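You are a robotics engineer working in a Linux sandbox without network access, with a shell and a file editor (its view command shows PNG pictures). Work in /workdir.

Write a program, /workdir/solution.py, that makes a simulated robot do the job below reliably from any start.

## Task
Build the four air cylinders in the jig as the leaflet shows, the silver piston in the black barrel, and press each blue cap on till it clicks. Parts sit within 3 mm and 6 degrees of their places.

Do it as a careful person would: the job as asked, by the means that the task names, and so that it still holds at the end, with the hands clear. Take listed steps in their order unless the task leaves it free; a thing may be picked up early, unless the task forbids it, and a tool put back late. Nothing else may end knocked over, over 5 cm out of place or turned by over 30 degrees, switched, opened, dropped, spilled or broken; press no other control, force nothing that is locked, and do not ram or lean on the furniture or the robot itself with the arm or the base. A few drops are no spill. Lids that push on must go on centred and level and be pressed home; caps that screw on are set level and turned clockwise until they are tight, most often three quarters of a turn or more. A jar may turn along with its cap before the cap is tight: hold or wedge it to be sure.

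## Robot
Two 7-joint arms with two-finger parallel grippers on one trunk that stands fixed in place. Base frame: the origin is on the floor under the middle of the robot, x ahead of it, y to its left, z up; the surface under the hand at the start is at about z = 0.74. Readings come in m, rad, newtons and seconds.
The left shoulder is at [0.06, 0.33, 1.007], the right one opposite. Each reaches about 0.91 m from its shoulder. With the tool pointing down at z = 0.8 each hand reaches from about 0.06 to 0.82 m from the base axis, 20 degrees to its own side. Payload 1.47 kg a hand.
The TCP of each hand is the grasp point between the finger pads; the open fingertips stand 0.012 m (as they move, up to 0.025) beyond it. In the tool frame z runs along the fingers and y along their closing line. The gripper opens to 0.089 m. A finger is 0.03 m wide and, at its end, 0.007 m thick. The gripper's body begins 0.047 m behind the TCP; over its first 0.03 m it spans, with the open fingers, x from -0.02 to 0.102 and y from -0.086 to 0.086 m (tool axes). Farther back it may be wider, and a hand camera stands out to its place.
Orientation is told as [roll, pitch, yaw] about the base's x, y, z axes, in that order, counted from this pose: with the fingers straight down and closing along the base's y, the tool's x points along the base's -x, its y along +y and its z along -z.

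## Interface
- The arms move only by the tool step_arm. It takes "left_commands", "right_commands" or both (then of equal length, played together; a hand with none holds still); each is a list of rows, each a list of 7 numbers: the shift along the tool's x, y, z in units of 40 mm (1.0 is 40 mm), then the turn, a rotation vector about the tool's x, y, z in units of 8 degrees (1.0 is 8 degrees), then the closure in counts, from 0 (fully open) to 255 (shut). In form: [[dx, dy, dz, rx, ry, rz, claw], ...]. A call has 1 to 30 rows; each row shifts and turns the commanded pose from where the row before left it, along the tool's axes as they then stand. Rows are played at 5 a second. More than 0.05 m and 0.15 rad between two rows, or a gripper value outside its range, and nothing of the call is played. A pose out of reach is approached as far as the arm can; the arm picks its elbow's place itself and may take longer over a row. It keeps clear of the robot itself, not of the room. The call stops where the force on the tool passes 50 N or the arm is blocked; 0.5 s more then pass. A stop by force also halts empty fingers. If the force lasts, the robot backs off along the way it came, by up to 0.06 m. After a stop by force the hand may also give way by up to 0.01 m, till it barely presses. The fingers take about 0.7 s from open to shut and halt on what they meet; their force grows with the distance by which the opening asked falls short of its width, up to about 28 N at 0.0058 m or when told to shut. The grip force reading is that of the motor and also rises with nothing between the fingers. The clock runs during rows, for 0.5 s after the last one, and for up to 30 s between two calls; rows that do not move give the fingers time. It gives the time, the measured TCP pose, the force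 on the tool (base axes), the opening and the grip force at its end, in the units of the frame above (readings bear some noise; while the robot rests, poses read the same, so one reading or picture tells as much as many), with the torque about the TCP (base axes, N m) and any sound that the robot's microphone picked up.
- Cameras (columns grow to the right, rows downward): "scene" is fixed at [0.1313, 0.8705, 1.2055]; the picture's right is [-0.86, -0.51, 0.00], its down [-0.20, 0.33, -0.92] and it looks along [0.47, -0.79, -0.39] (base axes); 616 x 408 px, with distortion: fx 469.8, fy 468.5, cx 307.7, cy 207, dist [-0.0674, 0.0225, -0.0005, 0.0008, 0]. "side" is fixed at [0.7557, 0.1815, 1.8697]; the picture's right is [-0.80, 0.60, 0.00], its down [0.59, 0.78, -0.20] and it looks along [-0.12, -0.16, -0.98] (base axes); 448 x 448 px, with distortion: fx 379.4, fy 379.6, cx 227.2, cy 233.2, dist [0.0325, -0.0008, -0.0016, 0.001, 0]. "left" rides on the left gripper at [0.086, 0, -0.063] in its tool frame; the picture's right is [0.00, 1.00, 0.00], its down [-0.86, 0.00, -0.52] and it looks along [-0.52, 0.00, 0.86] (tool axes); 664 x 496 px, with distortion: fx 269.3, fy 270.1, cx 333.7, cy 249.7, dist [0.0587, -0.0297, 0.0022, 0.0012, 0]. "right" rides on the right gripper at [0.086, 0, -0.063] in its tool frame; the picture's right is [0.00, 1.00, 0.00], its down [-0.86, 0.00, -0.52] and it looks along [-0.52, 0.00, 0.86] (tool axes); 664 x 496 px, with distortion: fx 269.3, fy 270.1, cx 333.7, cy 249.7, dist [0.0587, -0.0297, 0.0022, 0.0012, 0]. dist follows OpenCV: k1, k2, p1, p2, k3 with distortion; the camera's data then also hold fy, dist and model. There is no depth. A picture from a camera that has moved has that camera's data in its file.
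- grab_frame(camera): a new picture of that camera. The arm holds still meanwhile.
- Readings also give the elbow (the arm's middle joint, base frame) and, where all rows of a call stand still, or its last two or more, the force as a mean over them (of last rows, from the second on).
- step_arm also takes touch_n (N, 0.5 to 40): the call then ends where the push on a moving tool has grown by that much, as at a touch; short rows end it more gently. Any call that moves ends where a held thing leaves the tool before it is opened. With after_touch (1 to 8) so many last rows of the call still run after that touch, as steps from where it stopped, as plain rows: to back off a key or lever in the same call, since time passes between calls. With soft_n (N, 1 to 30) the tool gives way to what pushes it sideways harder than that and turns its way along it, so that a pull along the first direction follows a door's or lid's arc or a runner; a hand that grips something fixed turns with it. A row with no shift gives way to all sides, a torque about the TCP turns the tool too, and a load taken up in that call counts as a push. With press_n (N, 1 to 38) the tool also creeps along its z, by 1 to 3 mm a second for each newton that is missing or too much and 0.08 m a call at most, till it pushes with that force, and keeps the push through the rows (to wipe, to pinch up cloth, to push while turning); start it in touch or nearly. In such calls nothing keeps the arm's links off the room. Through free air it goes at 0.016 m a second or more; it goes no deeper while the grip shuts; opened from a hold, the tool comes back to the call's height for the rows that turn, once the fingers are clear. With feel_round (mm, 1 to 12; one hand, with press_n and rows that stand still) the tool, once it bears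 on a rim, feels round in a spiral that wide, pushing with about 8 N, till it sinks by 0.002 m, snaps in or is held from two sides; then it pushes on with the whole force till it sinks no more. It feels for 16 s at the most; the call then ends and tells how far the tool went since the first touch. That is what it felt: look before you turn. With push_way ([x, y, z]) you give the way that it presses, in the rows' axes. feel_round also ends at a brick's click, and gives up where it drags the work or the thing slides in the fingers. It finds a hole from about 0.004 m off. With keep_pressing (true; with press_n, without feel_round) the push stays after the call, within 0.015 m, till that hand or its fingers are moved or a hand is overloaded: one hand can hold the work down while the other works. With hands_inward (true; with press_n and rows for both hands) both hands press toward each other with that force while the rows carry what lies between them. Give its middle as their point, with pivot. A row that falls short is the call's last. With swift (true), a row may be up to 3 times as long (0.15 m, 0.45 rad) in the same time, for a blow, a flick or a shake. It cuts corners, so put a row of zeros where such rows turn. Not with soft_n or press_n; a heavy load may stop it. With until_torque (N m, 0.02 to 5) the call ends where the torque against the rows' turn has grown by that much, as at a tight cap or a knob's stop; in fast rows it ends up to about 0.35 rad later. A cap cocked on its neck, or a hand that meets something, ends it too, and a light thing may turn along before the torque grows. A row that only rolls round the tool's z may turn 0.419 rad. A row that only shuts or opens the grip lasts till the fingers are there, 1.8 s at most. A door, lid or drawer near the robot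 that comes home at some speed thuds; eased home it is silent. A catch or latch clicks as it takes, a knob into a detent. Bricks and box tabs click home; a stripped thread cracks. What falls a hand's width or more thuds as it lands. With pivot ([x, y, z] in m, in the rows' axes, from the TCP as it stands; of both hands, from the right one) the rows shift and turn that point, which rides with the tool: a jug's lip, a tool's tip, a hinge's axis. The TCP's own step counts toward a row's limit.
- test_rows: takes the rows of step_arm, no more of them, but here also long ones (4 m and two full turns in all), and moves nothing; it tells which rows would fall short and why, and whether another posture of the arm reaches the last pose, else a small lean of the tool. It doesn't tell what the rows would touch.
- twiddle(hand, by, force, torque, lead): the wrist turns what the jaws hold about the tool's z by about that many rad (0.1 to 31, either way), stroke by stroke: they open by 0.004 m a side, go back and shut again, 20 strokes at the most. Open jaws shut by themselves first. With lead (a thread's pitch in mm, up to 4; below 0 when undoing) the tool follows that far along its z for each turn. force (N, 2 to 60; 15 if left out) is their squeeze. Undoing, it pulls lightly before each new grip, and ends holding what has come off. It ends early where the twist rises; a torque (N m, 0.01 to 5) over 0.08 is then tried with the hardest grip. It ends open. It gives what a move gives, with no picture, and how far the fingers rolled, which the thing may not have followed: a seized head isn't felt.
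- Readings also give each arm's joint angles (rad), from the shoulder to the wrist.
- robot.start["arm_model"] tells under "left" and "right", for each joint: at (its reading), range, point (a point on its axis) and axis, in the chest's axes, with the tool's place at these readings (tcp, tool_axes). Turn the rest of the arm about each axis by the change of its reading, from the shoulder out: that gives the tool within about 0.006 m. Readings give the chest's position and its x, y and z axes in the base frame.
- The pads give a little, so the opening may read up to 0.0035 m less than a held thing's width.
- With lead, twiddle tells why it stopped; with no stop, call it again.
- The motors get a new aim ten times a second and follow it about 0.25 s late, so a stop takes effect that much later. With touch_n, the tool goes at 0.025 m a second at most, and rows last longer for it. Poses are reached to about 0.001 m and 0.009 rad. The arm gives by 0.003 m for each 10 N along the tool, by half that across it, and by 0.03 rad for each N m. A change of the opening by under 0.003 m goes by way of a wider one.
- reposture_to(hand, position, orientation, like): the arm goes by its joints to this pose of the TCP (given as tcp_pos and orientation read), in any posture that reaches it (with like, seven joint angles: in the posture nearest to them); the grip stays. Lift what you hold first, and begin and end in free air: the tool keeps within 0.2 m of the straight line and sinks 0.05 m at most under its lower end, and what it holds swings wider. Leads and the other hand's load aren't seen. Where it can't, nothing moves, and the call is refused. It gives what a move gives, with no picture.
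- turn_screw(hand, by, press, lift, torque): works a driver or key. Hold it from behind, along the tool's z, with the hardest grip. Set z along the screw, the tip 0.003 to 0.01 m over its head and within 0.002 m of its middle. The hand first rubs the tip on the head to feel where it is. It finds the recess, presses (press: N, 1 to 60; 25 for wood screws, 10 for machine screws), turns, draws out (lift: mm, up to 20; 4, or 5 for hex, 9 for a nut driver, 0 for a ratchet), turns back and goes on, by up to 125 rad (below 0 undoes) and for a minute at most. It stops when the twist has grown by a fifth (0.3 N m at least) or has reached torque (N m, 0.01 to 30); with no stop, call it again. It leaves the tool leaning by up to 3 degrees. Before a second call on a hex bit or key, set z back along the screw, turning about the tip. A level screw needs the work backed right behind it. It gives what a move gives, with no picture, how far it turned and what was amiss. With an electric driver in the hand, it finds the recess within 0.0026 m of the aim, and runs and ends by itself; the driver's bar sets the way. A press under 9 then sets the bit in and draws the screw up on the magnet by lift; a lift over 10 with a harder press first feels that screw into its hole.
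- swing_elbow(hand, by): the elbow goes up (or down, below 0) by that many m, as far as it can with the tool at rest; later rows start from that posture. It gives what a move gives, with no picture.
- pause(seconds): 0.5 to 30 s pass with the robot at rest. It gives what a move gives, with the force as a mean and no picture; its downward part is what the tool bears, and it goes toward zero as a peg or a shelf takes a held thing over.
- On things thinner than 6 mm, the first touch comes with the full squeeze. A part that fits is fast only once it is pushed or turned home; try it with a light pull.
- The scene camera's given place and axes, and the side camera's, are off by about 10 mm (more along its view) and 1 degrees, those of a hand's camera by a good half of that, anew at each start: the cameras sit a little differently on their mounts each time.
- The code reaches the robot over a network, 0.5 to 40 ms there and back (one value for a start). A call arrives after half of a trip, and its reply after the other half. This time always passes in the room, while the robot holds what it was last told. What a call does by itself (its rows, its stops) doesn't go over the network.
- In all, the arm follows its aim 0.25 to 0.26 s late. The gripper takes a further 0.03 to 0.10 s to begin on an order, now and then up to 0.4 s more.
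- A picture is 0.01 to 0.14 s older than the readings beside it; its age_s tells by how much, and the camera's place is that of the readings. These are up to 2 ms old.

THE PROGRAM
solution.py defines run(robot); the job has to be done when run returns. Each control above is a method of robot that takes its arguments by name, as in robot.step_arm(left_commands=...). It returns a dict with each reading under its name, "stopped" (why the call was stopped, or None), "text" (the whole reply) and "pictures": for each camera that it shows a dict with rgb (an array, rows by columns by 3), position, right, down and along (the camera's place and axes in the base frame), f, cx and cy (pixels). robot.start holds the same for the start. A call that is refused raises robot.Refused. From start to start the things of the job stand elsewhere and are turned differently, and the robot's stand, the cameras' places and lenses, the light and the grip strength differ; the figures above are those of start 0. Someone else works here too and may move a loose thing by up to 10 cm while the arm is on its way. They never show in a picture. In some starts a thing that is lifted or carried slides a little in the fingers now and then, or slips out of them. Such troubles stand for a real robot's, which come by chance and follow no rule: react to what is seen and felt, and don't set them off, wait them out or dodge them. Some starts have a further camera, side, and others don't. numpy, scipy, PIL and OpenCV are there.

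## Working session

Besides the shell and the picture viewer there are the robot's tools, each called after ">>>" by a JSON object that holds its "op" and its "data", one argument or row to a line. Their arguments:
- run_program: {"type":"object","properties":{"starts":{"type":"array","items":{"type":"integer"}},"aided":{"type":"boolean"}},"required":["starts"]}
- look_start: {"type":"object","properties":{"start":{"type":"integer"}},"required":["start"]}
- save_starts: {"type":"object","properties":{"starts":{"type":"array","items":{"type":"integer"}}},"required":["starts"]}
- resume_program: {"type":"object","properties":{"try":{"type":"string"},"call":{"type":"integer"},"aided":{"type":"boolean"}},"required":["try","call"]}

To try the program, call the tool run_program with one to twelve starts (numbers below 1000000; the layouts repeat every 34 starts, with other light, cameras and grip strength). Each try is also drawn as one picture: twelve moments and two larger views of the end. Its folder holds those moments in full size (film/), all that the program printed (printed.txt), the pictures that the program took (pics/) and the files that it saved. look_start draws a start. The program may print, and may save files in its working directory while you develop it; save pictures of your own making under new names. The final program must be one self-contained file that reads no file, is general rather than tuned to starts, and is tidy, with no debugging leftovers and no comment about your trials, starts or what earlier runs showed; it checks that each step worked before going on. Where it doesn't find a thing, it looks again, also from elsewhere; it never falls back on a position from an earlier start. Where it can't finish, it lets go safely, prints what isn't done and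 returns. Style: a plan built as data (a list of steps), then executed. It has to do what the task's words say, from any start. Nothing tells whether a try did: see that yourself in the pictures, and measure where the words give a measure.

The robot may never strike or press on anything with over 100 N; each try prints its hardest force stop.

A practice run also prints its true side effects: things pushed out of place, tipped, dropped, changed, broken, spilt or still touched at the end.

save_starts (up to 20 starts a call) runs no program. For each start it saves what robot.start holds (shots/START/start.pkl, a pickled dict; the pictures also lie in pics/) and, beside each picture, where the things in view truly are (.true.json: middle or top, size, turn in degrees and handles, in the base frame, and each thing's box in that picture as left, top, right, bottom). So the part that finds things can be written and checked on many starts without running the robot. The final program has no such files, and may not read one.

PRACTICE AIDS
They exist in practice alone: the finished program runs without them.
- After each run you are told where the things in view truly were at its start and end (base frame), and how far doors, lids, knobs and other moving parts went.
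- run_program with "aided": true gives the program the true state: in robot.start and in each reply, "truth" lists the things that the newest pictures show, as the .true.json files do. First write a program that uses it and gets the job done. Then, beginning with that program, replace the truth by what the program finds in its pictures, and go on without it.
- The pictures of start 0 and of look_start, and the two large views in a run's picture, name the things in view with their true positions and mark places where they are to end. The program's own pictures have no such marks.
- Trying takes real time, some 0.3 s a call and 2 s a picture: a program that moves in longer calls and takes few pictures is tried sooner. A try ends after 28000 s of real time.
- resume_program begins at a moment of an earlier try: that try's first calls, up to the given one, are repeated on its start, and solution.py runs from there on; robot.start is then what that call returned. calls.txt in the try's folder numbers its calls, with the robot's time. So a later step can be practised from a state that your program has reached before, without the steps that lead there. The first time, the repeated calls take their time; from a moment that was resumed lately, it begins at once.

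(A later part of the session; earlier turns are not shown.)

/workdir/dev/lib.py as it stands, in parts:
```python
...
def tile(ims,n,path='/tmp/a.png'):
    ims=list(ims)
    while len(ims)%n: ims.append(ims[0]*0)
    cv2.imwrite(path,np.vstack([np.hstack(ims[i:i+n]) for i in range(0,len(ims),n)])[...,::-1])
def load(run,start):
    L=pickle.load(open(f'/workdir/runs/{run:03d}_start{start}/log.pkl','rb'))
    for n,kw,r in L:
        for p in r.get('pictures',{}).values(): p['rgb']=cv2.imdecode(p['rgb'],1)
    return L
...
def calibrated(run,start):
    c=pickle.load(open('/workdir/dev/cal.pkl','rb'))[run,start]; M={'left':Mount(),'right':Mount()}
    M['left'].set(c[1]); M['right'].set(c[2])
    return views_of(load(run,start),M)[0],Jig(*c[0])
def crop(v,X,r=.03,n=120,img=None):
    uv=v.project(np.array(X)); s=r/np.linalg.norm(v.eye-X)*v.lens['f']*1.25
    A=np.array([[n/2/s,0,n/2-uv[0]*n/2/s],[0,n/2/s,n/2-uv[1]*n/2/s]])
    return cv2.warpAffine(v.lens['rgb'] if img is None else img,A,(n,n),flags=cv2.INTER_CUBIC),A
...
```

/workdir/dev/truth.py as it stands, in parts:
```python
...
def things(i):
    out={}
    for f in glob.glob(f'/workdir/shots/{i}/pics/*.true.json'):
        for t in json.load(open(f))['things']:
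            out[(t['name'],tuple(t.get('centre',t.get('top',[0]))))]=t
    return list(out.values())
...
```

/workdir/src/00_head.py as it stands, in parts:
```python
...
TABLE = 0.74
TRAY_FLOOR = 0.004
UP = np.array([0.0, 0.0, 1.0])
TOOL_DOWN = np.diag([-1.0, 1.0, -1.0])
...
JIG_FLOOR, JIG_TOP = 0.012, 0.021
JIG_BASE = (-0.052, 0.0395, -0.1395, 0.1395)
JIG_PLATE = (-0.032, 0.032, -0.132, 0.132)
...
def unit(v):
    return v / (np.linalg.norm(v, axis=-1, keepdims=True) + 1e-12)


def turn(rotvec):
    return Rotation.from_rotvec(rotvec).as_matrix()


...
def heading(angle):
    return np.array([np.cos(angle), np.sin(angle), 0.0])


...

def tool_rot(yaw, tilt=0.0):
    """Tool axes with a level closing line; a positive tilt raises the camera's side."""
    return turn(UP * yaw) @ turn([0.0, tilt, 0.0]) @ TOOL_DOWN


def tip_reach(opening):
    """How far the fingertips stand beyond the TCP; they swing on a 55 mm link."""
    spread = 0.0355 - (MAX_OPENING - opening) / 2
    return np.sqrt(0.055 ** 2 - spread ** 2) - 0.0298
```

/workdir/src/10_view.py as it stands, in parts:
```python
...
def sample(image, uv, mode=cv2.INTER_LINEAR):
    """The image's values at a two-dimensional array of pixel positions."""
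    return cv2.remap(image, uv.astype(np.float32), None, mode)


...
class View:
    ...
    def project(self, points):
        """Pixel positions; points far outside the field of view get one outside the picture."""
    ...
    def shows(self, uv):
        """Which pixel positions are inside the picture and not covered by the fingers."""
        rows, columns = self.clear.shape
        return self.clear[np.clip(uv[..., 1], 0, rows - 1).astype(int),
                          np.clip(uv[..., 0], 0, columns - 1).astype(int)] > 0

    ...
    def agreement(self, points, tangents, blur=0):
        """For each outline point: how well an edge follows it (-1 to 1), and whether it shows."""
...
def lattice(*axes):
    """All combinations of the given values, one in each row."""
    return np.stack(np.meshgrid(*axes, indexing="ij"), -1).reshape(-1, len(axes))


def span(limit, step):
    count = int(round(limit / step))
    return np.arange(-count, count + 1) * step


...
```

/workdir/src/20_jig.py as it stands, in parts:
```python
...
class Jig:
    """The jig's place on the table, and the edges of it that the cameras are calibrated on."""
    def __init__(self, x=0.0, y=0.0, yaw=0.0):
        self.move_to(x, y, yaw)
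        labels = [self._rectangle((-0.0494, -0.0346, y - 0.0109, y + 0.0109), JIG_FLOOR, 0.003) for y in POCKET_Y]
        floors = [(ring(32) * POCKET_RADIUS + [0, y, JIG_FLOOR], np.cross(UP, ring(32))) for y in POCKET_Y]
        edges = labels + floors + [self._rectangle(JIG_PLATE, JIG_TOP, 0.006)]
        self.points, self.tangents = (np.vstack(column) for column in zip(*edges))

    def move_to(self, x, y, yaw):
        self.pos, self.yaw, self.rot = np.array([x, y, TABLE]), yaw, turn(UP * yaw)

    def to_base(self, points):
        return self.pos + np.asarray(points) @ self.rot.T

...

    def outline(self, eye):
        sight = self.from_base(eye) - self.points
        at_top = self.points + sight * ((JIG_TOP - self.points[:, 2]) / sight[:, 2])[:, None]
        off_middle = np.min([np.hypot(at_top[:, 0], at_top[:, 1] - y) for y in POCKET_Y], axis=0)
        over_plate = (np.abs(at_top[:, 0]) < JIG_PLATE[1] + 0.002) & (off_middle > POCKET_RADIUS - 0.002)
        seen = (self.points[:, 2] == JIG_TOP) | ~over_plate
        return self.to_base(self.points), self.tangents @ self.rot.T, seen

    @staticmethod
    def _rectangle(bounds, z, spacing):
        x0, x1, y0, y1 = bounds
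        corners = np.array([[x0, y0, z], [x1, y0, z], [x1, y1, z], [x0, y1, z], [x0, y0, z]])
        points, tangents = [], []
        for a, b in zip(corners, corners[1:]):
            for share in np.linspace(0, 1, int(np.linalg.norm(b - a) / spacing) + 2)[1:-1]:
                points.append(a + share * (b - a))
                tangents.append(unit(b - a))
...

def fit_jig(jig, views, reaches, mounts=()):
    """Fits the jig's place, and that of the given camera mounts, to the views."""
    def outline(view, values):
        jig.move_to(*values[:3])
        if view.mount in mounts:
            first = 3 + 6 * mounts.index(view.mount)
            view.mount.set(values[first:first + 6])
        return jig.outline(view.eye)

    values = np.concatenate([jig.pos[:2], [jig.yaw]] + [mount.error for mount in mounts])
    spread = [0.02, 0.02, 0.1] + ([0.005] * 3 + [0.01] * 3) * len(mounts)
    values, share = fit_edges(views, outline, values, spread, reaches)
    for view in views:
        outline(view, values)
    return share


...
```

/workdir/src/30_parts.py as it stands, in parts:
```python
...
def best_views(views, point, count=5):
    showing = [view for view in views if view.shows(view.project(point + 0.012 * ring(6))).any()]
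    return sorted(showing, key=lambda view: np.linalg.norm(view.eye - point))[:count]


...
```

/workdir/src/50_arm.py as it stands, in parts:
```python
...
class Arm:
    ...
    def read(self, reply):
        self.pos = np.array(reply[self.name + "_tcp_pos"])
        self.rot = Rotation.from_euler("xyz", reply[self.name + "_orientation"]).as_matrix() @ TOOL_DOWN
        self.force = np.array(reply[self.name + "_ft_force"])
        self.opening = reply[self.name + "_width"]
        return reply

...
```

```bash
cd /workdir && cat dev/build.sh dev/rec.py dev/lib.py dev/tail_collect.py dev/t2.py dev/t5.py dev/truth.py
```

```text
#!/bin/bash
# usage: build.sh [tail.py]
cd /workdir
if [ -z "$1" ]; then cat src/*.py > solution.py; else cat src/*.py dev/rec.py dev/$1 > solution.py; fi
python3 -m py_compile solution.py && wc -l solution.py; date

import pickle, time, zlib
class Recorder:
    def __init__(self, robot):
        self._r=robot; self.start=robot.start; self.Refused=robot.Refused; self.log=[('start',{},self._pack(robot.start))]; self.n=0
    def _pack(self,r):
        r=dict(r); r['pictures']={c:{**p,'rgb':cv2.imencode('.png',p['rgb'])[1]} for c,p in r.get('pictures',{}).items()}
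        return r
    def __getattr__(self,name):
        f=getattr(self._r,name)
        def call(**kw):
            self.n+=1
            try: r=f(**kw)
            except self.Refused as e:
                self.log.append((name,kw,{'refused':str(e)})); raise
            self.log.append((name,kw,self._pack(r))); self.last=r
            return r
        return call
    def save(self): pickle.dump(self.log,open('log.pkl','wb'))
import glob,pickle,time,sys,json
for _f in sorted(glob.glob('/workdir/src/[0-8]*.py')): exec(compile(open(_f).read(),_f,'exec'))
np.set_printoptions(precision=4,suppress=True,linewidth=200)
from truth import things
def ori(r,p,y): return Rotation.from_euler('xyz',[r,p,y]).as_matrix()@TOOL_DOWN
def mkview(r,h,m): return View(r['pictures'][h],m,np.array(r[h+'_tcp_pos']),ori(*r[h+'_orientation']),r[h+'_width'])
def rect(v,x0,x1,y0,y1,z,res,jig=None):
    X=np.stack(np.broadcast_arrays(np.arange(x1,x0,-res)[:,None],np.arange(y1,y0,-res)[None,:],z),-1)
    if jig: X=jig.to_base(X)
    return sample(v.lens['rgb'],v.project(X))
def tile(ims,n,path='/tmp/a.png'):
    ims=list(ims)
    while len(ims)%n: ims.append(ims[0]*0)
    cv2.imwrite(path,np.vstack([np.hstack(ims[i:i+n]) for i in range(0,len(ims),n)])[...,::-1])
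def load(run,start):
    L=pickle.load(open(f'/workdir/runs/{run:03d}_start{start}/log.pkl','rb'))
    for n,kw,r in L:
        for p in r.get('pictures',{}).values(): p['rgb']=cv2.imdecode(p['rgb'],1)
    return L
def views_of(L,M=None,only=None):
    M=M or {'left':Mount(),'right':Mount()}; V=[]; last={}
    for i,(n,kw,r) in enumerate(L):
        last={**last,**r}
        if only is not None and i not in only: continue
        for h in M:
            if h in r.get('pictures',{}): V.append(mkview(last,h,M[h])); V[-1].n=i; V[-1].h=h
    return V,M
def calibrated(run,start):
    c=pickle.load(open('/workdir/dev/cal.pkl','rb'))[run,start]; M={'left':Mount(),'right':Mount()}
    M['left'].set(c[1]); M['right'].set(c[2])
    return views_of(load(run,start),M)[0],Jig(*c[0])
def crop(v,X,r=.03,n=120,img=None):
    uv=v.project(np.array(X)); s=r/np.linalg.norm(v.eye-X)*v.lens['f']*1.25
    A=np.array([[n/2/s,0,n/2-uv[0]*n/2/s],[0,n/2/s,n/2-uv[1]*n/2/s]])
    return cv2.warpAffine(v.lens['rgb'] if img is None else img,A,(n,n),flags=cv2.INTER_CUBIC),A
def shape_of(t): return BARREL if 'barrel' in t['name'] else CAP if 'cap' in t['name'] else SLIM_PISTON if t['size'][0]==.023 else PISTON if 'piston' in t['name'] else SPRING
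def run(robot):
    robot=Recorder(robot)
    try: collect(robot)
    finally: robot.save(); print(' '*1600)
def collect(robot):
    t0=time.time()
    arms=[Arm(robot,n) for n in ('left','right')]
    sc,jig=max((search_jig(a.view_of(robot.start)) for a in arms),key=lambda x:x[0])
    def go(a,p,R):
        p=np.array(p,float)
        while a.slack(p,R)<.02: p=p-0.005*unit(at_height(p-a.shoulder,0))
        s=a.move((p,R),(p,R),(p,R),speed=.24)
        print(a.name,p.round(3),s,((a.pos-p)*1000).round(1),robot.last[a.name+'_joint angles'],robot.last[a.name+'_elbow'],robot.last['clock'])
    for a in arms[::-1]:
        a.elbow_up(np.array([.40,jig.pos[1]+.46*a.side,.97]),a.side*np.pi/2); print(a.pos,robot.last['clock'],robot.last[a.name+'_joint angles'],robot.last['stopped'])
    for a in arms:
        s=a.side
        for x,y,z,yaw,tilt in [(.12,.42,.21,2.0,0.1),(.12,.24,.21,2.0,0.1),(.10,.06,.21,1.57,0),(0,.06,.13,2.5,0.25),(0,.07,.12,1.3,-.25),(0,.03,.10,0,0),(-.1,.06,.21,1.2,0),(-.1,.24,.21,1.57,0),(-.13,.44,.21,1.57,0)]:
            go(a,jig.to_base([x,y*s,z]),tool_rot(yaw*s,tilt)); a.look()
    print(time.time()-t0)
from lib import *
import os
cal=pickle.load(open('cal.pkl','rb')) if os.path.exists('cal.pkl') else {}
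for run,st in eval(sys.argv[1]):
    V,M=views_of(load(run,st)); t=time.time()
    jig=max((search_jig(v) for v in V[:2]),key=lambda x:x[0])[1]
    close=[v for v in V if flat_distance(v.tool_pos,jig.pos)<.1 and v.tool_pos[2]<.9]
    for h in M:
        j=Jig(*jig.pos[:2],jig.yaw); W=[v for v in close if v.h==h]
        sh=calibrate(j,W); print(st,h,j.pos,round(j.yaw,4),round(sh,2),M[h].error*1000)
    jig=j
    W=[v for v in V if flat_distance(v.tool_pos,jig.pos)<.2 and v.tool_pos[2]<.96 and v.tool_pos[2]>.83]
    sh=fit_jig(jig,W,(3,2,1.5,1.5),list(M.values())); print('   all',len(W),jig.pos,round(jig.yaw,4),round(sh,2),M['left'].error*1000,M['right'].error*1000,round(time.time()-t))
    cal[run,st]=((*jig.pos[:2],jig.yaw),M['left'].error,M['right'].error)
pickle.dump(cal,open('cal.pkl','wb'))
from lib import *
for run,st in eval(sys.argv[1]):
    V,jig=calibrated(run,st); V=V[2:]; T=things(st); t0=time.time()
    for sh in SHAPES:
        P=likely_places(V,sh,jig.pos-[.33,.62,0],jig.pos+[.4,.62,0],25); t1=time.time()
        F=[standing_at(V,sh,p) for p in P]; o=[];bad=[]
        for k,f in enumerate(F):
            t=min(T,key=lambda t:flat_distance(t['centre'],f.base)); d=flat_distance(t['centre'],f.base)
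            if d<.004 and shape_of(t) is sh: o.append(f"#{k} {f.score:.2f} {f.colour[:4]}{f.rgb[1]:.1f} d{d*1000:.1f} z{(f.base[2]-t['foot_top_z'][0])*1000:.0f}")
            else: bad.append((round(f.score,2),f.colour[:4],t['name'][-6:] if d<.03 else jig.from_base(f.base)[:2].round(2).tolist()))
        print(st,sh.name,len(o),'|'.join(o),' BAD',sorted(bad,key=lambda b:-b[0])[:3])
    print('time',round(time.time()-t0),round(time.time()-t1,1))
import json,glob,numpy as np,pickle
def things(i):
    out={}
    for f in glob.glob(f'/workdir/shots/{i}/pics/*.true.json'):
        for t in json.load(open(f))['things']:
            out[(t['name'],tuple(t.get('centre',t.get('top',[0]))))]=t
    return list(out.values())
if __name__=='__main__':
    import cv2
    im=np.full((800,1400,3),255,np.uint8)
    col={'cylinder barrel':(0,0,255),'piston rod':(0,0,0),'return spring':(0,160,0),'end cap':(255,100,0)}
    for i in range(34):
        T=things(i); s=pickle.load(open(f'/workdir/shots/{i}/start.pkl','rb'))
        P=np.array([t['centre'] for t in T])
        d=np.linalg.norm(P[:,None,:2]-P[None,:,:2],axis=2)+np.eye(len(P))
        print(i,len(T),set(t['tilt'] for t in T),sorted(set(t['foot_top_z'][0] for t in T)),P.min(0)[:2],P.max(0)[:2],round(d.min(),3),s['left_tcp_pos'],s['right_tcp_pos'],s['chest position'],list(s['pictures']), s['pictures']['left']['f'],s['pictures']['left']['rgb'].shape)
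        for t in T:
            cv2.circle(im,(int(700-t['centre'][1]*1200),int(1150-t['centre'][0]*1200)),4,col.get(t['name'],(255,0,255)),-1)
    for x in np.arange(.3,.95,.1): cv2.putText(im,f'{x:.1f}',(0,int(1150-x*1200)),0,.5,0)
    for y in np.arange(-.5,.55,.1): cv2.putText(im,f'{y:.1f}',(int(690-y*1200),790),0,.5,0)
    cv2.imwrite('/tmp/a.png',im)
```

View /workdir/start0/pics/000_scene.png

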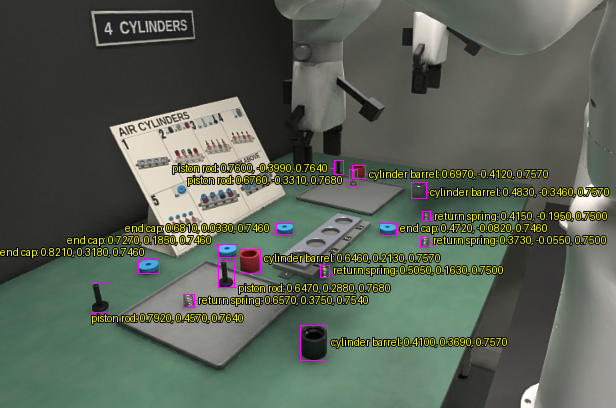

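View /workdir/start0/pics/000_left.png

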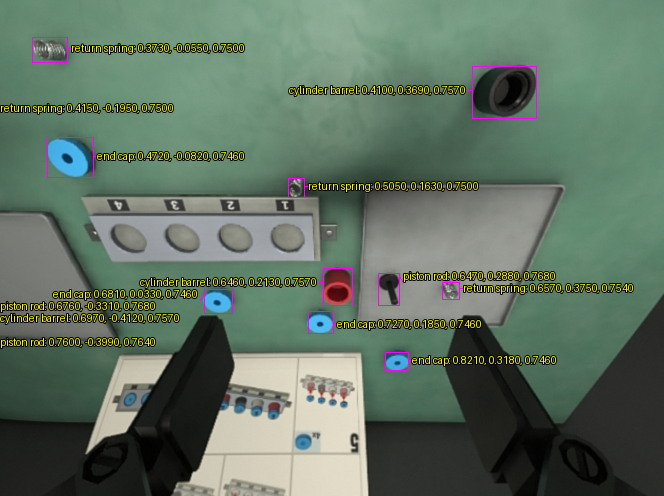

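```bash
cd /workdir && ls runs; ls runs/006_start1 runs/006_start1/pics; cat shots/0/pics/000_side.true.json | head -c 2500; cd dev; python3 -c "
from truth import things
for t in things(0): print(t['name'],t['centre'],t['size'],t.get('foot_top_z'))
"
```

```text
003_start0
004_start0
005_start0
006_start1
006_start12
006_start16
006_start21
runs/006_start1:
calls.txt
film
film.png
log.pkl
pics
printed.txt
solution.py

runs/006_start1/pics:
000_left.json
000_left.png
000_right.json
000_right.png
000_scene.json
000_scene.png
000_side.json
000_side.png
006_left.json
006_left.png
008_left.json
008_left.png
010_left.json
010_left.png
013_left.json
013_left.png
015_left.json
015_left.png
018_left.json
018_left.png
020_left.json
020_left.png
022_left.json
022_left.png
025_left.json
025_left.png
027_right.json
027_right.png
029_right.json
029_right.png
032_right.json
032_right.png
034_right.json
034_right.png
037_right.json
037_right.png
039_right.json
039_right.png
042_right.json
042_right.png
044_right.json
044_right.png
046_right.json
046_right.png
{"time_s": 0.0, "things": [{"name": "cylinder barrel", "centre": [0.646, 0.213, 0.757], "size": [0.04, 0.04, 0.035], "yaw": 160.0, "tilt": 0, "foot_top_z": [0.74, 0.775], "box": [258, 287, 273, 301]}, {"name": "piston rod", "centre": [0.76, -0.399, 0.764], "size": [0.029, 0.029, 0.048], "yaw": 71.0, "tilt": 0, "foot_top_z": [0.74, 0.788], "box": [107, 151, 118, 163]}, {"name": "return spring", "centre": [0.505, 0.163, 0.75], "size": [0.017, 0.016, 0.019], "yaw": 160.0, "tilt": 0, "foot_top_z": [0.74, 0.759]}, {"name": "cylinder barrel", "centre": [0.483, -0.346, 0.757], "size": [0.04, 0.04, 0.035], "yaw": 128.0, "tilt": 0, "foot_top_z": [0.74, 0.775], "box": [187, 110, 202, 127]}, {"name": "piston rod", "centre": [0.792, 0.457, 0.764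], "size": [0.029, 0.029, 0.048], "yaw": -39.0, "tilt": 0, "foot_top_z": [0.74, 0.788], "box": [274, 392, 285, 404]}, {"name": "return spring", "centre": [0.415, -0.195, 0.75], "size": [0.017, 0.016, 0.019], "yaw": 16.0, "tilt": 0, "foot_top_z": [0.74, 0.759], "box": [238, 140, 244, 147]}, {"name": "cylinder barrel", "centre": [0.41, 0.369, 0.757], "size": [0.04, 0.04, 0.035], "yaw": 37.0, "tilt": 0, "foot_top_z": [0.74, 0.775], "box": [355, 280, 373, 295]}, {"name": "piston rod", "centre": [0.676, -0.331, 0.768], "size": [0.023, 0.023, 0.048], "yaw": -82.0, "tilt": 0, "foot_top_z": [0.744, 0.792], "box": [143, 152, 151, 163]}, {"name": "return spring", "centre": [0.657, 0.375, 0.754], "size": [0.017, 0.016, 0.019], "yaw": 155.0, "tilt": 0, "foot_top_z": [0.744, 0.763], "box": [295, 340, 302, 347]}, {"name": "cylinder barrel", "centre": [0.697, -0.412, 0.757], "size": [0.04, 0.04, 0.035], "yaw": 105.0, "tilt": 0, "foot_top_z": [0.74, 0.775], "box": [118, 133, 134, 150]}, {"name": "piston rod", "centre": [0.647, 0.288, 0.768], "size": [0.029, 0.029, 0.048], "yaw": -46.0, "tilt": 0, "foot_top_z": [0.744, 0.792], "box": [276, 310, 286, 321]}, {"name": "return spring", "centre": [0.373, -0.055, 0.75], "size": [0.017, 0.016, 0.019], "yaw": -144.0, "tilt": 0, "foot_top_z": [0.74, 0.759], "box": [277, 166, 283, 173]}, {"name": "end cap", "centre": [0.821, 0.318, 0.746], "size": [0.04, 0.04, 0.013], "yaw": -164.0, "tilt": 0, "foot_top_z": [0.74, 0.753], "box": [232, 356, 247, 372]}, {"name": "end cap", "centre": [0.681, 0.033, 0.746], "size": [0.04, 0.04, 0.013], "yaw": -142.0, "tilt": 0, "foot_top_z": [0.74, 0.753], "box": [211, 246, 225, 259]}, {"name": "end cap", "centre": [0.727, 0.185, 0.746], "size": [0.04, 0.04, 0.013], "yaw": -cylinder barrel [0.646, 0.213, 0.757] [0.04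, 0.04, 0.035] [0.74, 0.775]
piston rod [0.76, -0.399, 0.764] [0.029, 0.029, 0.048] [0.74, 0.788]
return spring [0.505, 0.163, 0.75] [0.017, 0.016, 0.019] [0.74, 0.759]
cylinder barrel [0.483, -0.346, 0.757] [0.04, 0.04, 0.035] [0.74, 0.775]
piston rod [0.792, 0.457, 0.764] [0.029, 0.029, 0.048] [0.74, 0.788]
return spring [0.415, -0.195, 0.75] [0.017, 0.016, 0.019] [0.74, 0.759]
cylinder barrel [0.41, 0.369, 0.757] [0.04, 0.04, 0.035] [0.74, 0.775]
piston rod [0.676, -0.331, 0.768] [0.023, 0.023, 0.048] [0.744, 0.792]
return spring [0.657, 0.375, 0.754] [0.017, 0.016, 0.019] [0.744, 0.763]
cylinder barrel [0.697, -0.412, 0.757] [0.04, 0.04, 0.035] [0.74, 0.775]
piston rod [0.647, 0.288, 0.768] [0.029, 0.029, 0.048] [0.744, 0.792]
return spring [0.373, -0.055, 0.75] [0.017, 0.016, 0.019] [0.74, 0.759]
end cap [0.821, 0.318, 0.746] [0.04, 0.04, 0.013] [0.74, 0.753]
end cap [0.681, 0.033, 0.746] [0.04, 0.04, 0.013] [0.74, 0.753]
end cap [0.727, 0.185, 0.746] [0.04, 0.04, 0.013] [0.74, 0.753]
end cap [0.472, -0.082, 0.746] [0.04, 0.04, 0.013] [0.74, 0.753]
```

```bash
cd /workdir/dev && cat > t7.py <<'E'
from lib import *
ims=[]
for run,st in [(5,0),(6,1),(6,12),(6,21)]:
    V,jig=calibrated(run,st); V=V[2:]
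    X=jig.to_base(np.stack(np.broadcast_arrays(np.arange(.3,-.2,-.0015)[:,None],np.arange(.56,-.56,-.0015)[None,:],.008),-1))
    tot=0;w=1e-6
    for v in V:
        uv=v.project(X); k=v.shows(uv)/((X-v.eye)**2).sum(-1)**3
        tot=tot+k[...,None]*sample(v.rgb,uv); w=w+k
    ims.append((tot/w[...,None]).astype(np.uint8))
tile(ims,2)
E
python3 t7.py
```

```text
(no output)
```

View /tmp/a.png

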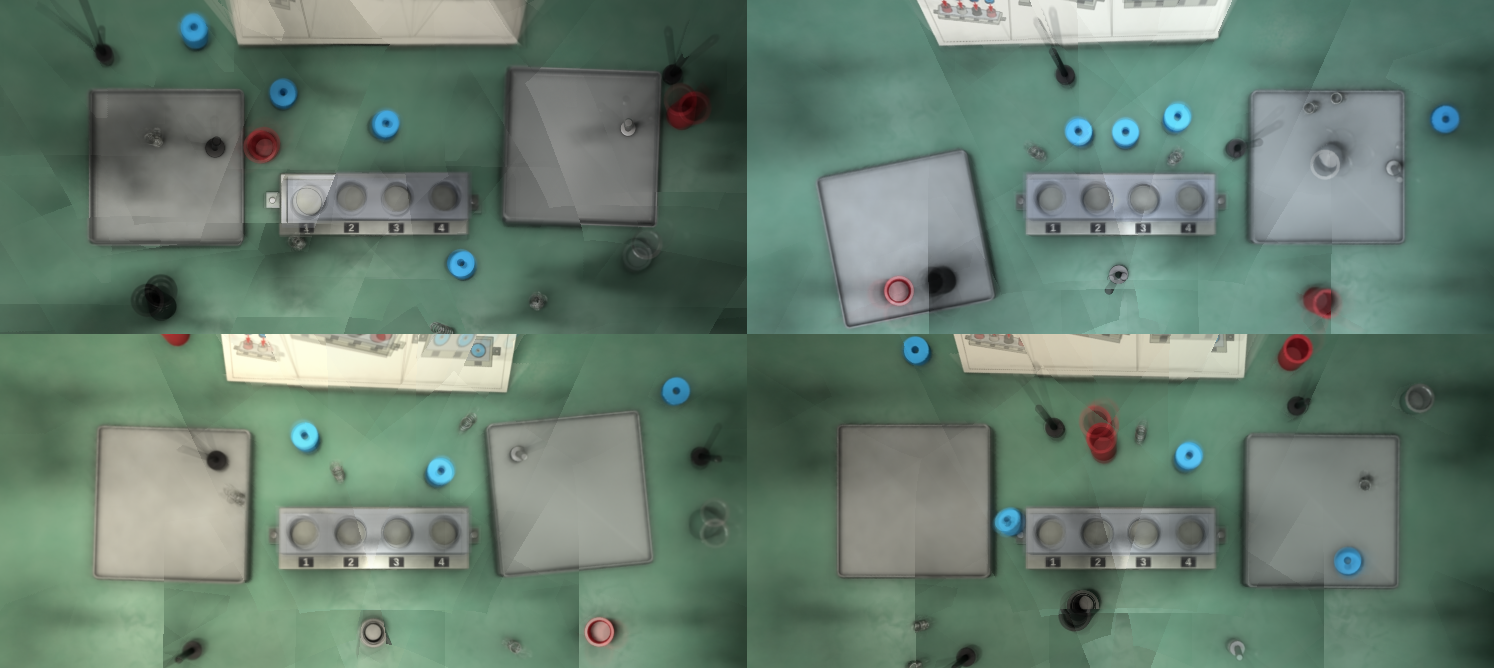

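```bash
cd /workdir/dev && cat > t8.py <<'E'
from lib import *
V,jig=calibrated(6,12); V=V[2:]
def sq(half,z): return Jig._rectangle((-half,half,-half,half),z,.008)
def score(p,half,z,blur=0):
    P,T=sq(half,z); R=turn(UP*p[2]); P=P@R.T+[p[0],p[1],TABLE]; T=T@R.T
    a=[v.agreement(P,T,blur) for v in V]
    return sum((x*s).sum() for x,s in a)/sum(s.sum() for x,s in a)
p=np.r_[jig.to_base([.3-(503-334)*.0015,.56-173*.0015,0])[:2],-.03]
from scipy.optimize import minimize
r=minimize(lambda q:-score(q[:3],q[3],q[4],1.5),np.r_[p,.114,.008],method='Nelder-Mead',options=dict(initial_simplex=np.r_[p,.114,.008]+np.vstack([np.zeros(5),np.diag([.002,.002,.02,.002,.003])]),xatol=1e-4,fatol=1e-3)); print(r.x,r.fun)
p=r.x[:3]
hs=np.arange(.108,.121,.001)
print('    ',hs*1000)
for z in np.arange(0,.02,.001): print(round(z*1000),np.array([score(p,h,z) for h in hs]).round(2))
X=np.r_[p[:2],TABLE]+turn(UP*p[2])@[-.113,-.113,0]
tile([crop(v,X,.04,300)[0] for v in best_views(V,X,4)],4)
E
python3 t8.py
```

```text
[ 0.6161  0.3004 -0.0313  0.112   0.0071] -0.6196110612054715
     [108. 109. 110. 111. 112. 113. 114. 115. 116. 117. 118. 119. 120.]
0 [0.28 0.3  0.34 0.39 0.47 0.49 0.51 0.52 0.55 0.55 0.52 0.5  0.44]
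1 [0.31 0.31 0.35 0.4  0.52 0.55 0.57 0.56 0.57 0.57 0.54 0.5  0.41]
2 [0.34 0.37 0.41 0.42 0.54 0.6  0.6  0.57 0.61 0.6  0.54 0.47 0.42]
3 [0.37 0.42 0.48 0.5  0.56 0.61 0.61 0.6  0.63 0.6  0.51 0.46 0.46]
4 [0.42 0.46 0.55 0.58 0.63 0.59 0.57 0.61 0.63 0.57 0.49 0.5  0.47]
5 [0.46 0.51 0.59 0.62 0.68 0.62 0.55 0.58 0.59 0.53 0.54 0.52 0.47]
6 [0.49 0.54 0.61 0.62 0.7  0.66 0.56 0.53 0.5  0.53 0.57 0.54 0.46]
7 [0.51 0.55 0.61 0.64 0.72 0.68 0.52 0.47 0.48 0.55 0.58 0.53 0.43]
8 [0.49 0.52 0.62 0.66 0.7  0.63 0.47 0.48 0.53 0.58 0.58 0.5  0.4 ]
9 [0.44 0.5  0.61 0.64 0.65 0.58 0.49 0.57 0.57 0.58 0.56 0.44 0.37]
10 [0.41 0.48 0.56 0.61 0.64 0.58 0.56 0.62 0.57 0.53 0.49 0.42 0.34]
11 [0.41 0.46 0.52 0.58 0.63 0.62 0.62 0.59 0.53 0.47 0.44 0.4  0.33]
12 [0.43 0.44 0.48 0.55 0.59 0.62 0.61 0.53 0.46 0.44 0.43 0.35 0.29]
13 [0.44 0.44 0.46 0.5  0.54 0.55 0.55 0.46 0.43 0.45 0.43 0.31 0.24]
14 [0.43 0.43 0.43 0.47 0.46 0.48 0.45 0.39 0.43 0.45 0.39 0.29 0.22]
15 [0.41 0.4  0.41 0.44 0.41 0.42 0.38 0.34 0.41 0.41 0.34 0.28 0.23]
16 [0.37 0.38 0.39 0.42 0.37 0.36 0.32 0.29 0.34 0.34 0.3  0.28 0.25]
17 [0.34 0.38 0.38 0.38 0.32 0.33 0.29 0.24 0.27 0.27 0.26 0.27 0.25]
18 [0.34 0.35 0.35 0.33 0.29 0.31 0.25 0.21 0.23 0.22 0.22 0.25 0.24]
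19 [0.32 0.33 0.31 0.29 0.29 0.28 0.21 0.19 0.2  0.18 0.19 0.22 0.22]
```

View /tmp/a.png

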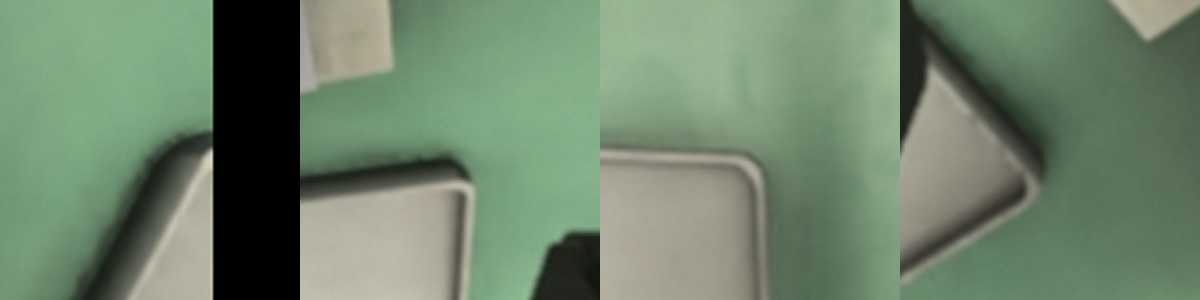

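```bash
cd /workdir/dev && python3 -c "
import pickle
s=pickle.load(open('../shots/0/start.pkl','rb'))
m=s['arm_model']['left']
print(m.keys() if hasattr(m,'keys') else m)
for k,v in m.items(): print(k,v)
"; cat t6.py
```

```text
dict_keys(['at', 'range', 'point', 'axis', 'slides', 'tcp', 'tool_axes'])
at [1.79839, -0.54419, -1.29067, 2.02964, -0.53983, 1.31755, -2.44049]
range [[-3.05433, 3.05433], [-2.02458, 2.05949], [-3.05433, 3.05433], [-0.05236, 3.15905], [-3.05433, 3.05433], [-1.65806, 3.10669], [-3.05433, 3.05433]]
point [[0.06, 0.33, 0.0], [0.06, 0.33, 0.0], [0.0942, 0.4778, 0.2507], [0.1406, 0.4543, 0.2582], [0.4324, 0.2601, 0.2367], [0.4324, 0.2601, 0.2367], [0.4905, 0.2111, 0.1398]]
axis [[0.0, 0.0, -1.0], [0.9742, -0.2257, 0.0], [-0.1169, -0.5044, -0.8555], [0.4549, 0.7386, -0.4976], [-0.7398, 0.6245, 0.2505], [0.645, 0.7642, 0.0], [-0.0001, 0.0001, 1.0]]
slides [False, False, False, False, False, False, False]
tcp [0.4905, 0.2111, -0.01]
tool_axes [[-1.0, 0.0, -0.0001], [0.0, 1.0, -0.0001], [0.0001, -0.0001, -1.0]]
from lib import *
for run,st in [(6,1),(6,12),(6,16),(6,21)]:
    V,jig=calibrated(run,st); t=time.time(); lf=Leaflet(jig,V); t=time.time()-t
    def ol(v,x):
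        R=turn(UP*x[2]); up=R@[np.cos(x[5]),0,np.sin(x[5])]; le=R[:,1]; p=np.r_[x[:2],TABLE+x[6]]
        a=np.linspace(-.48,.48,30)[:,None]; b=np.linspace(.02,.98,25)[:,None]
        P=np.vstack([p+a*x[3]*le,p+a*x[3]*le+up*x[4],p+x[3]/2*le+b*x[4]*up,p-x[3]/2*le+b*x[4]*up])
        return P,np.vstack([np.tile(le,(60,1)),np.tile(up,(50,1))]),np.ones(110,bool)
    x,sh=fit_edges(V,ol,[*lf.pos[:2],rotvec(lf.rot)[2],.42,.297,.96,0.002],[.02,.02,.05,.03,.05,.2,.003],(15,12,8,6,4,3,2,2))
    print(st,lf.pos,rotvec(lf.rot)[2].round(3),x,round(sh,2),round(t,1))
ims=[]
J=pickle.load(open('jigs.pkl','rb'))
for i in range(34):
    s=pickle.load(open(f'../shots/{i}/start.pkl','rb')); p=s['pictures']['scene']
    import v0
    C,R=v0.cam_of(p); m=Mount(); m.pos=np.zeros(3); m.rot=np.eye(3); v=View(p,m,C,R,.08); v.clear[2:-2,2:-2]=1
    lf=Leaflet(Jig(*J[i]),[v]); up=lf.rot@[np.cos(.96),0,np.sin(.96)]
    X=lf.pos+np.linspace(.27,.02,190)[:,None,None]*up+np.linspace(.12,-.11,175)[None,:,None]*lf.rot[:,1]
    ims.append(sample(p['rgb'],v.project(X),cv2.INTER_CUBIC))
tile(ims,9,'/tmp/d.png')
```

```bash
cd /workdir && python3 - <<'E'
import re
def sub(path,a,b):
    s=open(path).read(); assert a in s,(path,a); open(path,'w').write(s.replace(a,b))
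sub('src/00_head.py','TRAY_FLOOR = 0.004\n','TRAY_FLOOR, TRAY_RIM, TRAY_HALF = 0.004, 0.009, 0.113\nCLEAR_HEIGHT = TABLE + 0.076\n')
sub('src/00_head.py','''def tool_rot(''','''def rectangle(bounds, z, spacing):
    """Points and tangents along the sides of a level rectangle."""
    x0, x1, y0, y1 = bounds
    corners = np.array([[x0, y0, z], [x1, y0, z], [x1, y1, z], [x0, y1, z], [x0, y0, z]])
    points, tangents = [], []
    for a, b in zip(corners, corners[1:]):
        for share in np.linspace(0, 1, int(np.linalg.norm(b - a) / spacing) + 2)[1:-1]:
            points.append(a + share * (b - a))
            tangents.append(unit(b - a))
    return np.array(points), np.array(tangents)


def tool_rot(''')
sub('src/00_head.py','''    return np.sqrt(0.055 ** 2 - spread ** 2) - 0.0298''','''    return min(np.sqrt(0.055 ** 2 - spread ** 2) - 0.0298, 0.0248)''')
s=open('src/20_jig.py').read()
a=s.index('    @staticmethod'); b=s.index('def fit_jig')
s=s[:a].rstrip()+'''


def search_outline(views, points, tangents, low, high):
    """How well a level outline's edges agree at its best place between two corners, and that x, y and yaw."""
    cell = 0.002
    half = int(np.linalg.norm(points, axis=1).max() / cell) + 1
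    xs, ys = (np.arange(low[k] - half * cell, high[k] + half * cell, cell) for k in (0, 1))
    heights, level = np.unique(points[:, 2], return_inverse=True)
    layers = []
    for z in heights:
        grid = lattice(xs, ys, [TABLE + z]).reshape(len(xs), len(ys), 3)
        along, count = np.zeros((4, len(xs), len(ys))), 1e-6
        for view in views:
            for k in range(4):
                agree, shown = view.agreement(grid, heading(k * np.pi / 4))
                along[k] += agree * shown
            count = count + 2 * shown
        layers += [(along[0] - along[2]) / count, (along[1] - along[3]) / count]
    layers = cv2.GaussianBlur(np.stack(layers, -1).astype(np.float32), (0, 0), 0.7)
    best = (-1.0, None)
    for yaw in span(np.pi / 4, 0.015):
        row, column, _ = (np.round(points @ turn(UP * yaw).T / cell).astype(int) + half).T
        angle = 2 * (np.arctan2(tangents[:, 1], tangents[:, 0]) + yaw)
        pattern = np.zeros((2 * half + 1, 2 * half + 1, layers.shape[2]), np.float32)
        pattern[row, column, 2 * level], pattern[row, column, 2 * level + 1] = np.cos(angle), np.sin(angle)
        _, score, _, (j, i) = cv2.minMaxLoc(cv2.matchTemplate(layers, pattern, cv2.TM_CCORR) / len(points))
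        if score > best[0]:
            best = (score, (xs[i + half], ys[j + half], yaw))
    return best


def search_jig(view):
    """How well the jig's edges agree at its best place in one view, and the jig at that place."""
    jig = Jig()
    score, place = search_outline([view], jig.points, jig.tangents, (0.4, -0.44), (0.8, 0.44))
    jig.move_to(*place)
    return score, jig


'''+s[b:]
s=s.replace('self._rectangle','rectangle')
s=s.replace('''    def outline(self, eye):''','''    def surface(self):
        plate = lattice(np.linspace(*JIG_PLATE[:2], 9), np.linspace(*JIG_PLATE[2:], 45), [JIG_TOP])
        lugs = lattice(span(0.012, 0.006), np.outer([-1, 1], JIG_BASE[3] + np.arange(1, 5) * 0.005).ravel(), [0.009])
        return self.to_base(np.vstack([plate, lugs, rectangle(JIG_BASE, JIG_FLOOR, 0.004)[0]]))

    def outline(self, eye):''')
open('src/20_jig.py','w').write(s)
E
cat > src/25_leaflet.py <<'E'
class Leaflet:
    """The leaflet leans on its stand behind the jig; the hands have to keep off it."""
    WIDTH, LENGTH, FOOT, LEAN = 0.42, 0.297, 0.005, np.radians(60)

    def __init__(self, jig, views):
        """Finds it as a rectangle that is lighter inside than outside."""
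        self.place = np.r_[jig.to_base([0.24, 0, 0])[:2], jig.yaw]
        for limits, step in (((0.1, 0.2, 0.3), 0.0125), ((0.02, 0.02, 0.06), 0.004), ((0.005, 0.005, 0.02), 0.0015)):
            trials = self.place + lattice(span(limits[0], step), span(limits[1], step), span(limits[2], 4 * step))
            inside, outside = (self._on_sheet(trials, self._border(margin)) for margin in (-step - 0.001, step + 0.001))
            contrast = np.zeros(len(trials))
            for view in views:
                on, off = view.project(inside), view.project(outside)
                gain = np.log((sample(view.rgb, on)[..., 0] + 10) / (sample(view.rgb, off)[..., 0] + 10))
                contrast += (np.clip(gain, -0.6, 0.6) * view.shows(on) * view.shows(off)).sum(1)
            self.place = trials[contrast.argmax()]

    def surface(self):
        sheet = lattice(np.linspace(-0.003, self.LENGTH + 0.003, 25), np.linspace(-0.51, 0.51, 44) * self.WIDTH)
        return self._on_sheet(self.place[None], sheet)[0] - 0.004 * heading(self.place[2])

    def covers(self, point):
        back, left, _ = (point - self.place) @ turn(UP * self.place[2])
        return back > -0.003 and abs(left) < self.WIDTH / 2 + 0.003

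    def _border(self, margin):
        return np.vstack([lattice([-margin], np.linspace(-0.48, 0.48, 14) * self.WIDTH),
                          lattice(np.linspace(0.03, 0.9, 7) * self.LENGTH, np.array([-1, 1]) * (self.WIDTH / 2 + margin))])

    def _on_sheet(self, places, sheet):
        """Points of the sheet (up it, to the left) in the base frame, for each of its places."""
        back, left, z = sheet[:, 0] * np.cos(self.LEAN), sheet[:, 1], TABLE + self.FOOT + sheet[:, 0] * np.sin(self.LEAN)
        x, y, yaw = places.T[..., None]
        return np.stack(np.broadcast_arrays(x + back * np.cos(yaw) - left * np.sin(yaw),
                                            y + back * np.sin(yaw) + left * np.cos(yaw), z), -1)


def tray_rims(jig, views):
    """Points on the rims of the trays to the left and the right of the jig."""
    points, tangents = rectangle((-TRAY_HALF, TRAY_HALF) * 2, TRAY_RIM, 0.004)
    rims = []
    for side in (-1, 1):
        middle = jig.to_base([0.0, 0.36 * side, 0.0])
        score, (x, y, yaw) = search_outline(best_views(views, middle, 4), points, tangents, middle - 0.2, middle + 0.2)
        print("tray", round(score, 2), round(x, 3), round(y, 3), round(yaw, 2))  # DBG
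        if score > 0.3:
            rims.append(points @ turn(UP * yaw).T + [x, y, TABLE])
    return rims


E
cd dev; cat > t9.py <<'E'
from lib import *
for run,st in [(5,0),(6,1),(6,12),(6,16),(6,21)]:
    V,jig=calibrated(run,st); t=time.time(); print([ (round(s,2),j.pos) for s,j in map(search_jig,V[:2])],jig.pos,time.time()-t); t=time.time()
    tray_rims(jig,V[2:]); print(time.time()-t, Leaflet(jig,V[2:]).place)
E
python3 t9.py
```

```text
[(0.51, array([0.568, 0.05 , 0.74 ])), (0.46, array([0.568, 0.05 , 0.74 ]))] [0.5679 0.05   0.74  ] 3.42153000831604
tray 0.46 0.648 -0.264 -0.03
tray 0.53 0.62 0.362 0.02
1.509490966796875 [0.8059 0.0436 0.0108]
[(0.47, array([ 0.568, -0.15 ,  0.74 ])), (0.44, array([ 0.568, -0.15 ,  0.74 ]))] [ 0.568 -0.15   0.74 ] 3.569026231765747
tray 0.56 0.618 -0.462 0.02
tray 0.55 0.512 0.172 0.2
1.438845157623291 [ 0.8055 -0.0875  0.0237]
[(0.49, array([ 0.568, -0.002,  0.74 ])), (0.42, array([0.568, 0.   , 0.74 ]))] [ 0.568  -0.0001  0.74  ] 3.5798356533050537
tray 0.54 0.63 -0.294 0.09
tray 0.54 0.614 0.304 -0.03
1.4046356678009033 [ 0.791   0.0102 -0.0448]
[(0.53, array([ 0.568, -0.05 ,  0.74 ])), (0.3, array([ 0.568, -0.05 ,  0.74 ]))] [ 0.5679 -0.05    0.74  ] 3.4242005348205566
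tray 0.55 0.618 -0.362 -0.02
tray 0.51 0.642 0.25 -0.03
1.3348488807678223 [ 0.7994 -0.      0.0058]
[(0.54, array([0.568, 0.15 , 0.74 ])), (0.43, array([0.568, 0.15 , 0.74 ]))] [0.5683 0.1501 0.74  ] 3.2253284454345703
tray 0.56 0.606 -0.152 0.0
tray 0.58 0.616 0.458 0.0
1.3588104248046875 [ 0.8083  0.1747 -0.0156]
```

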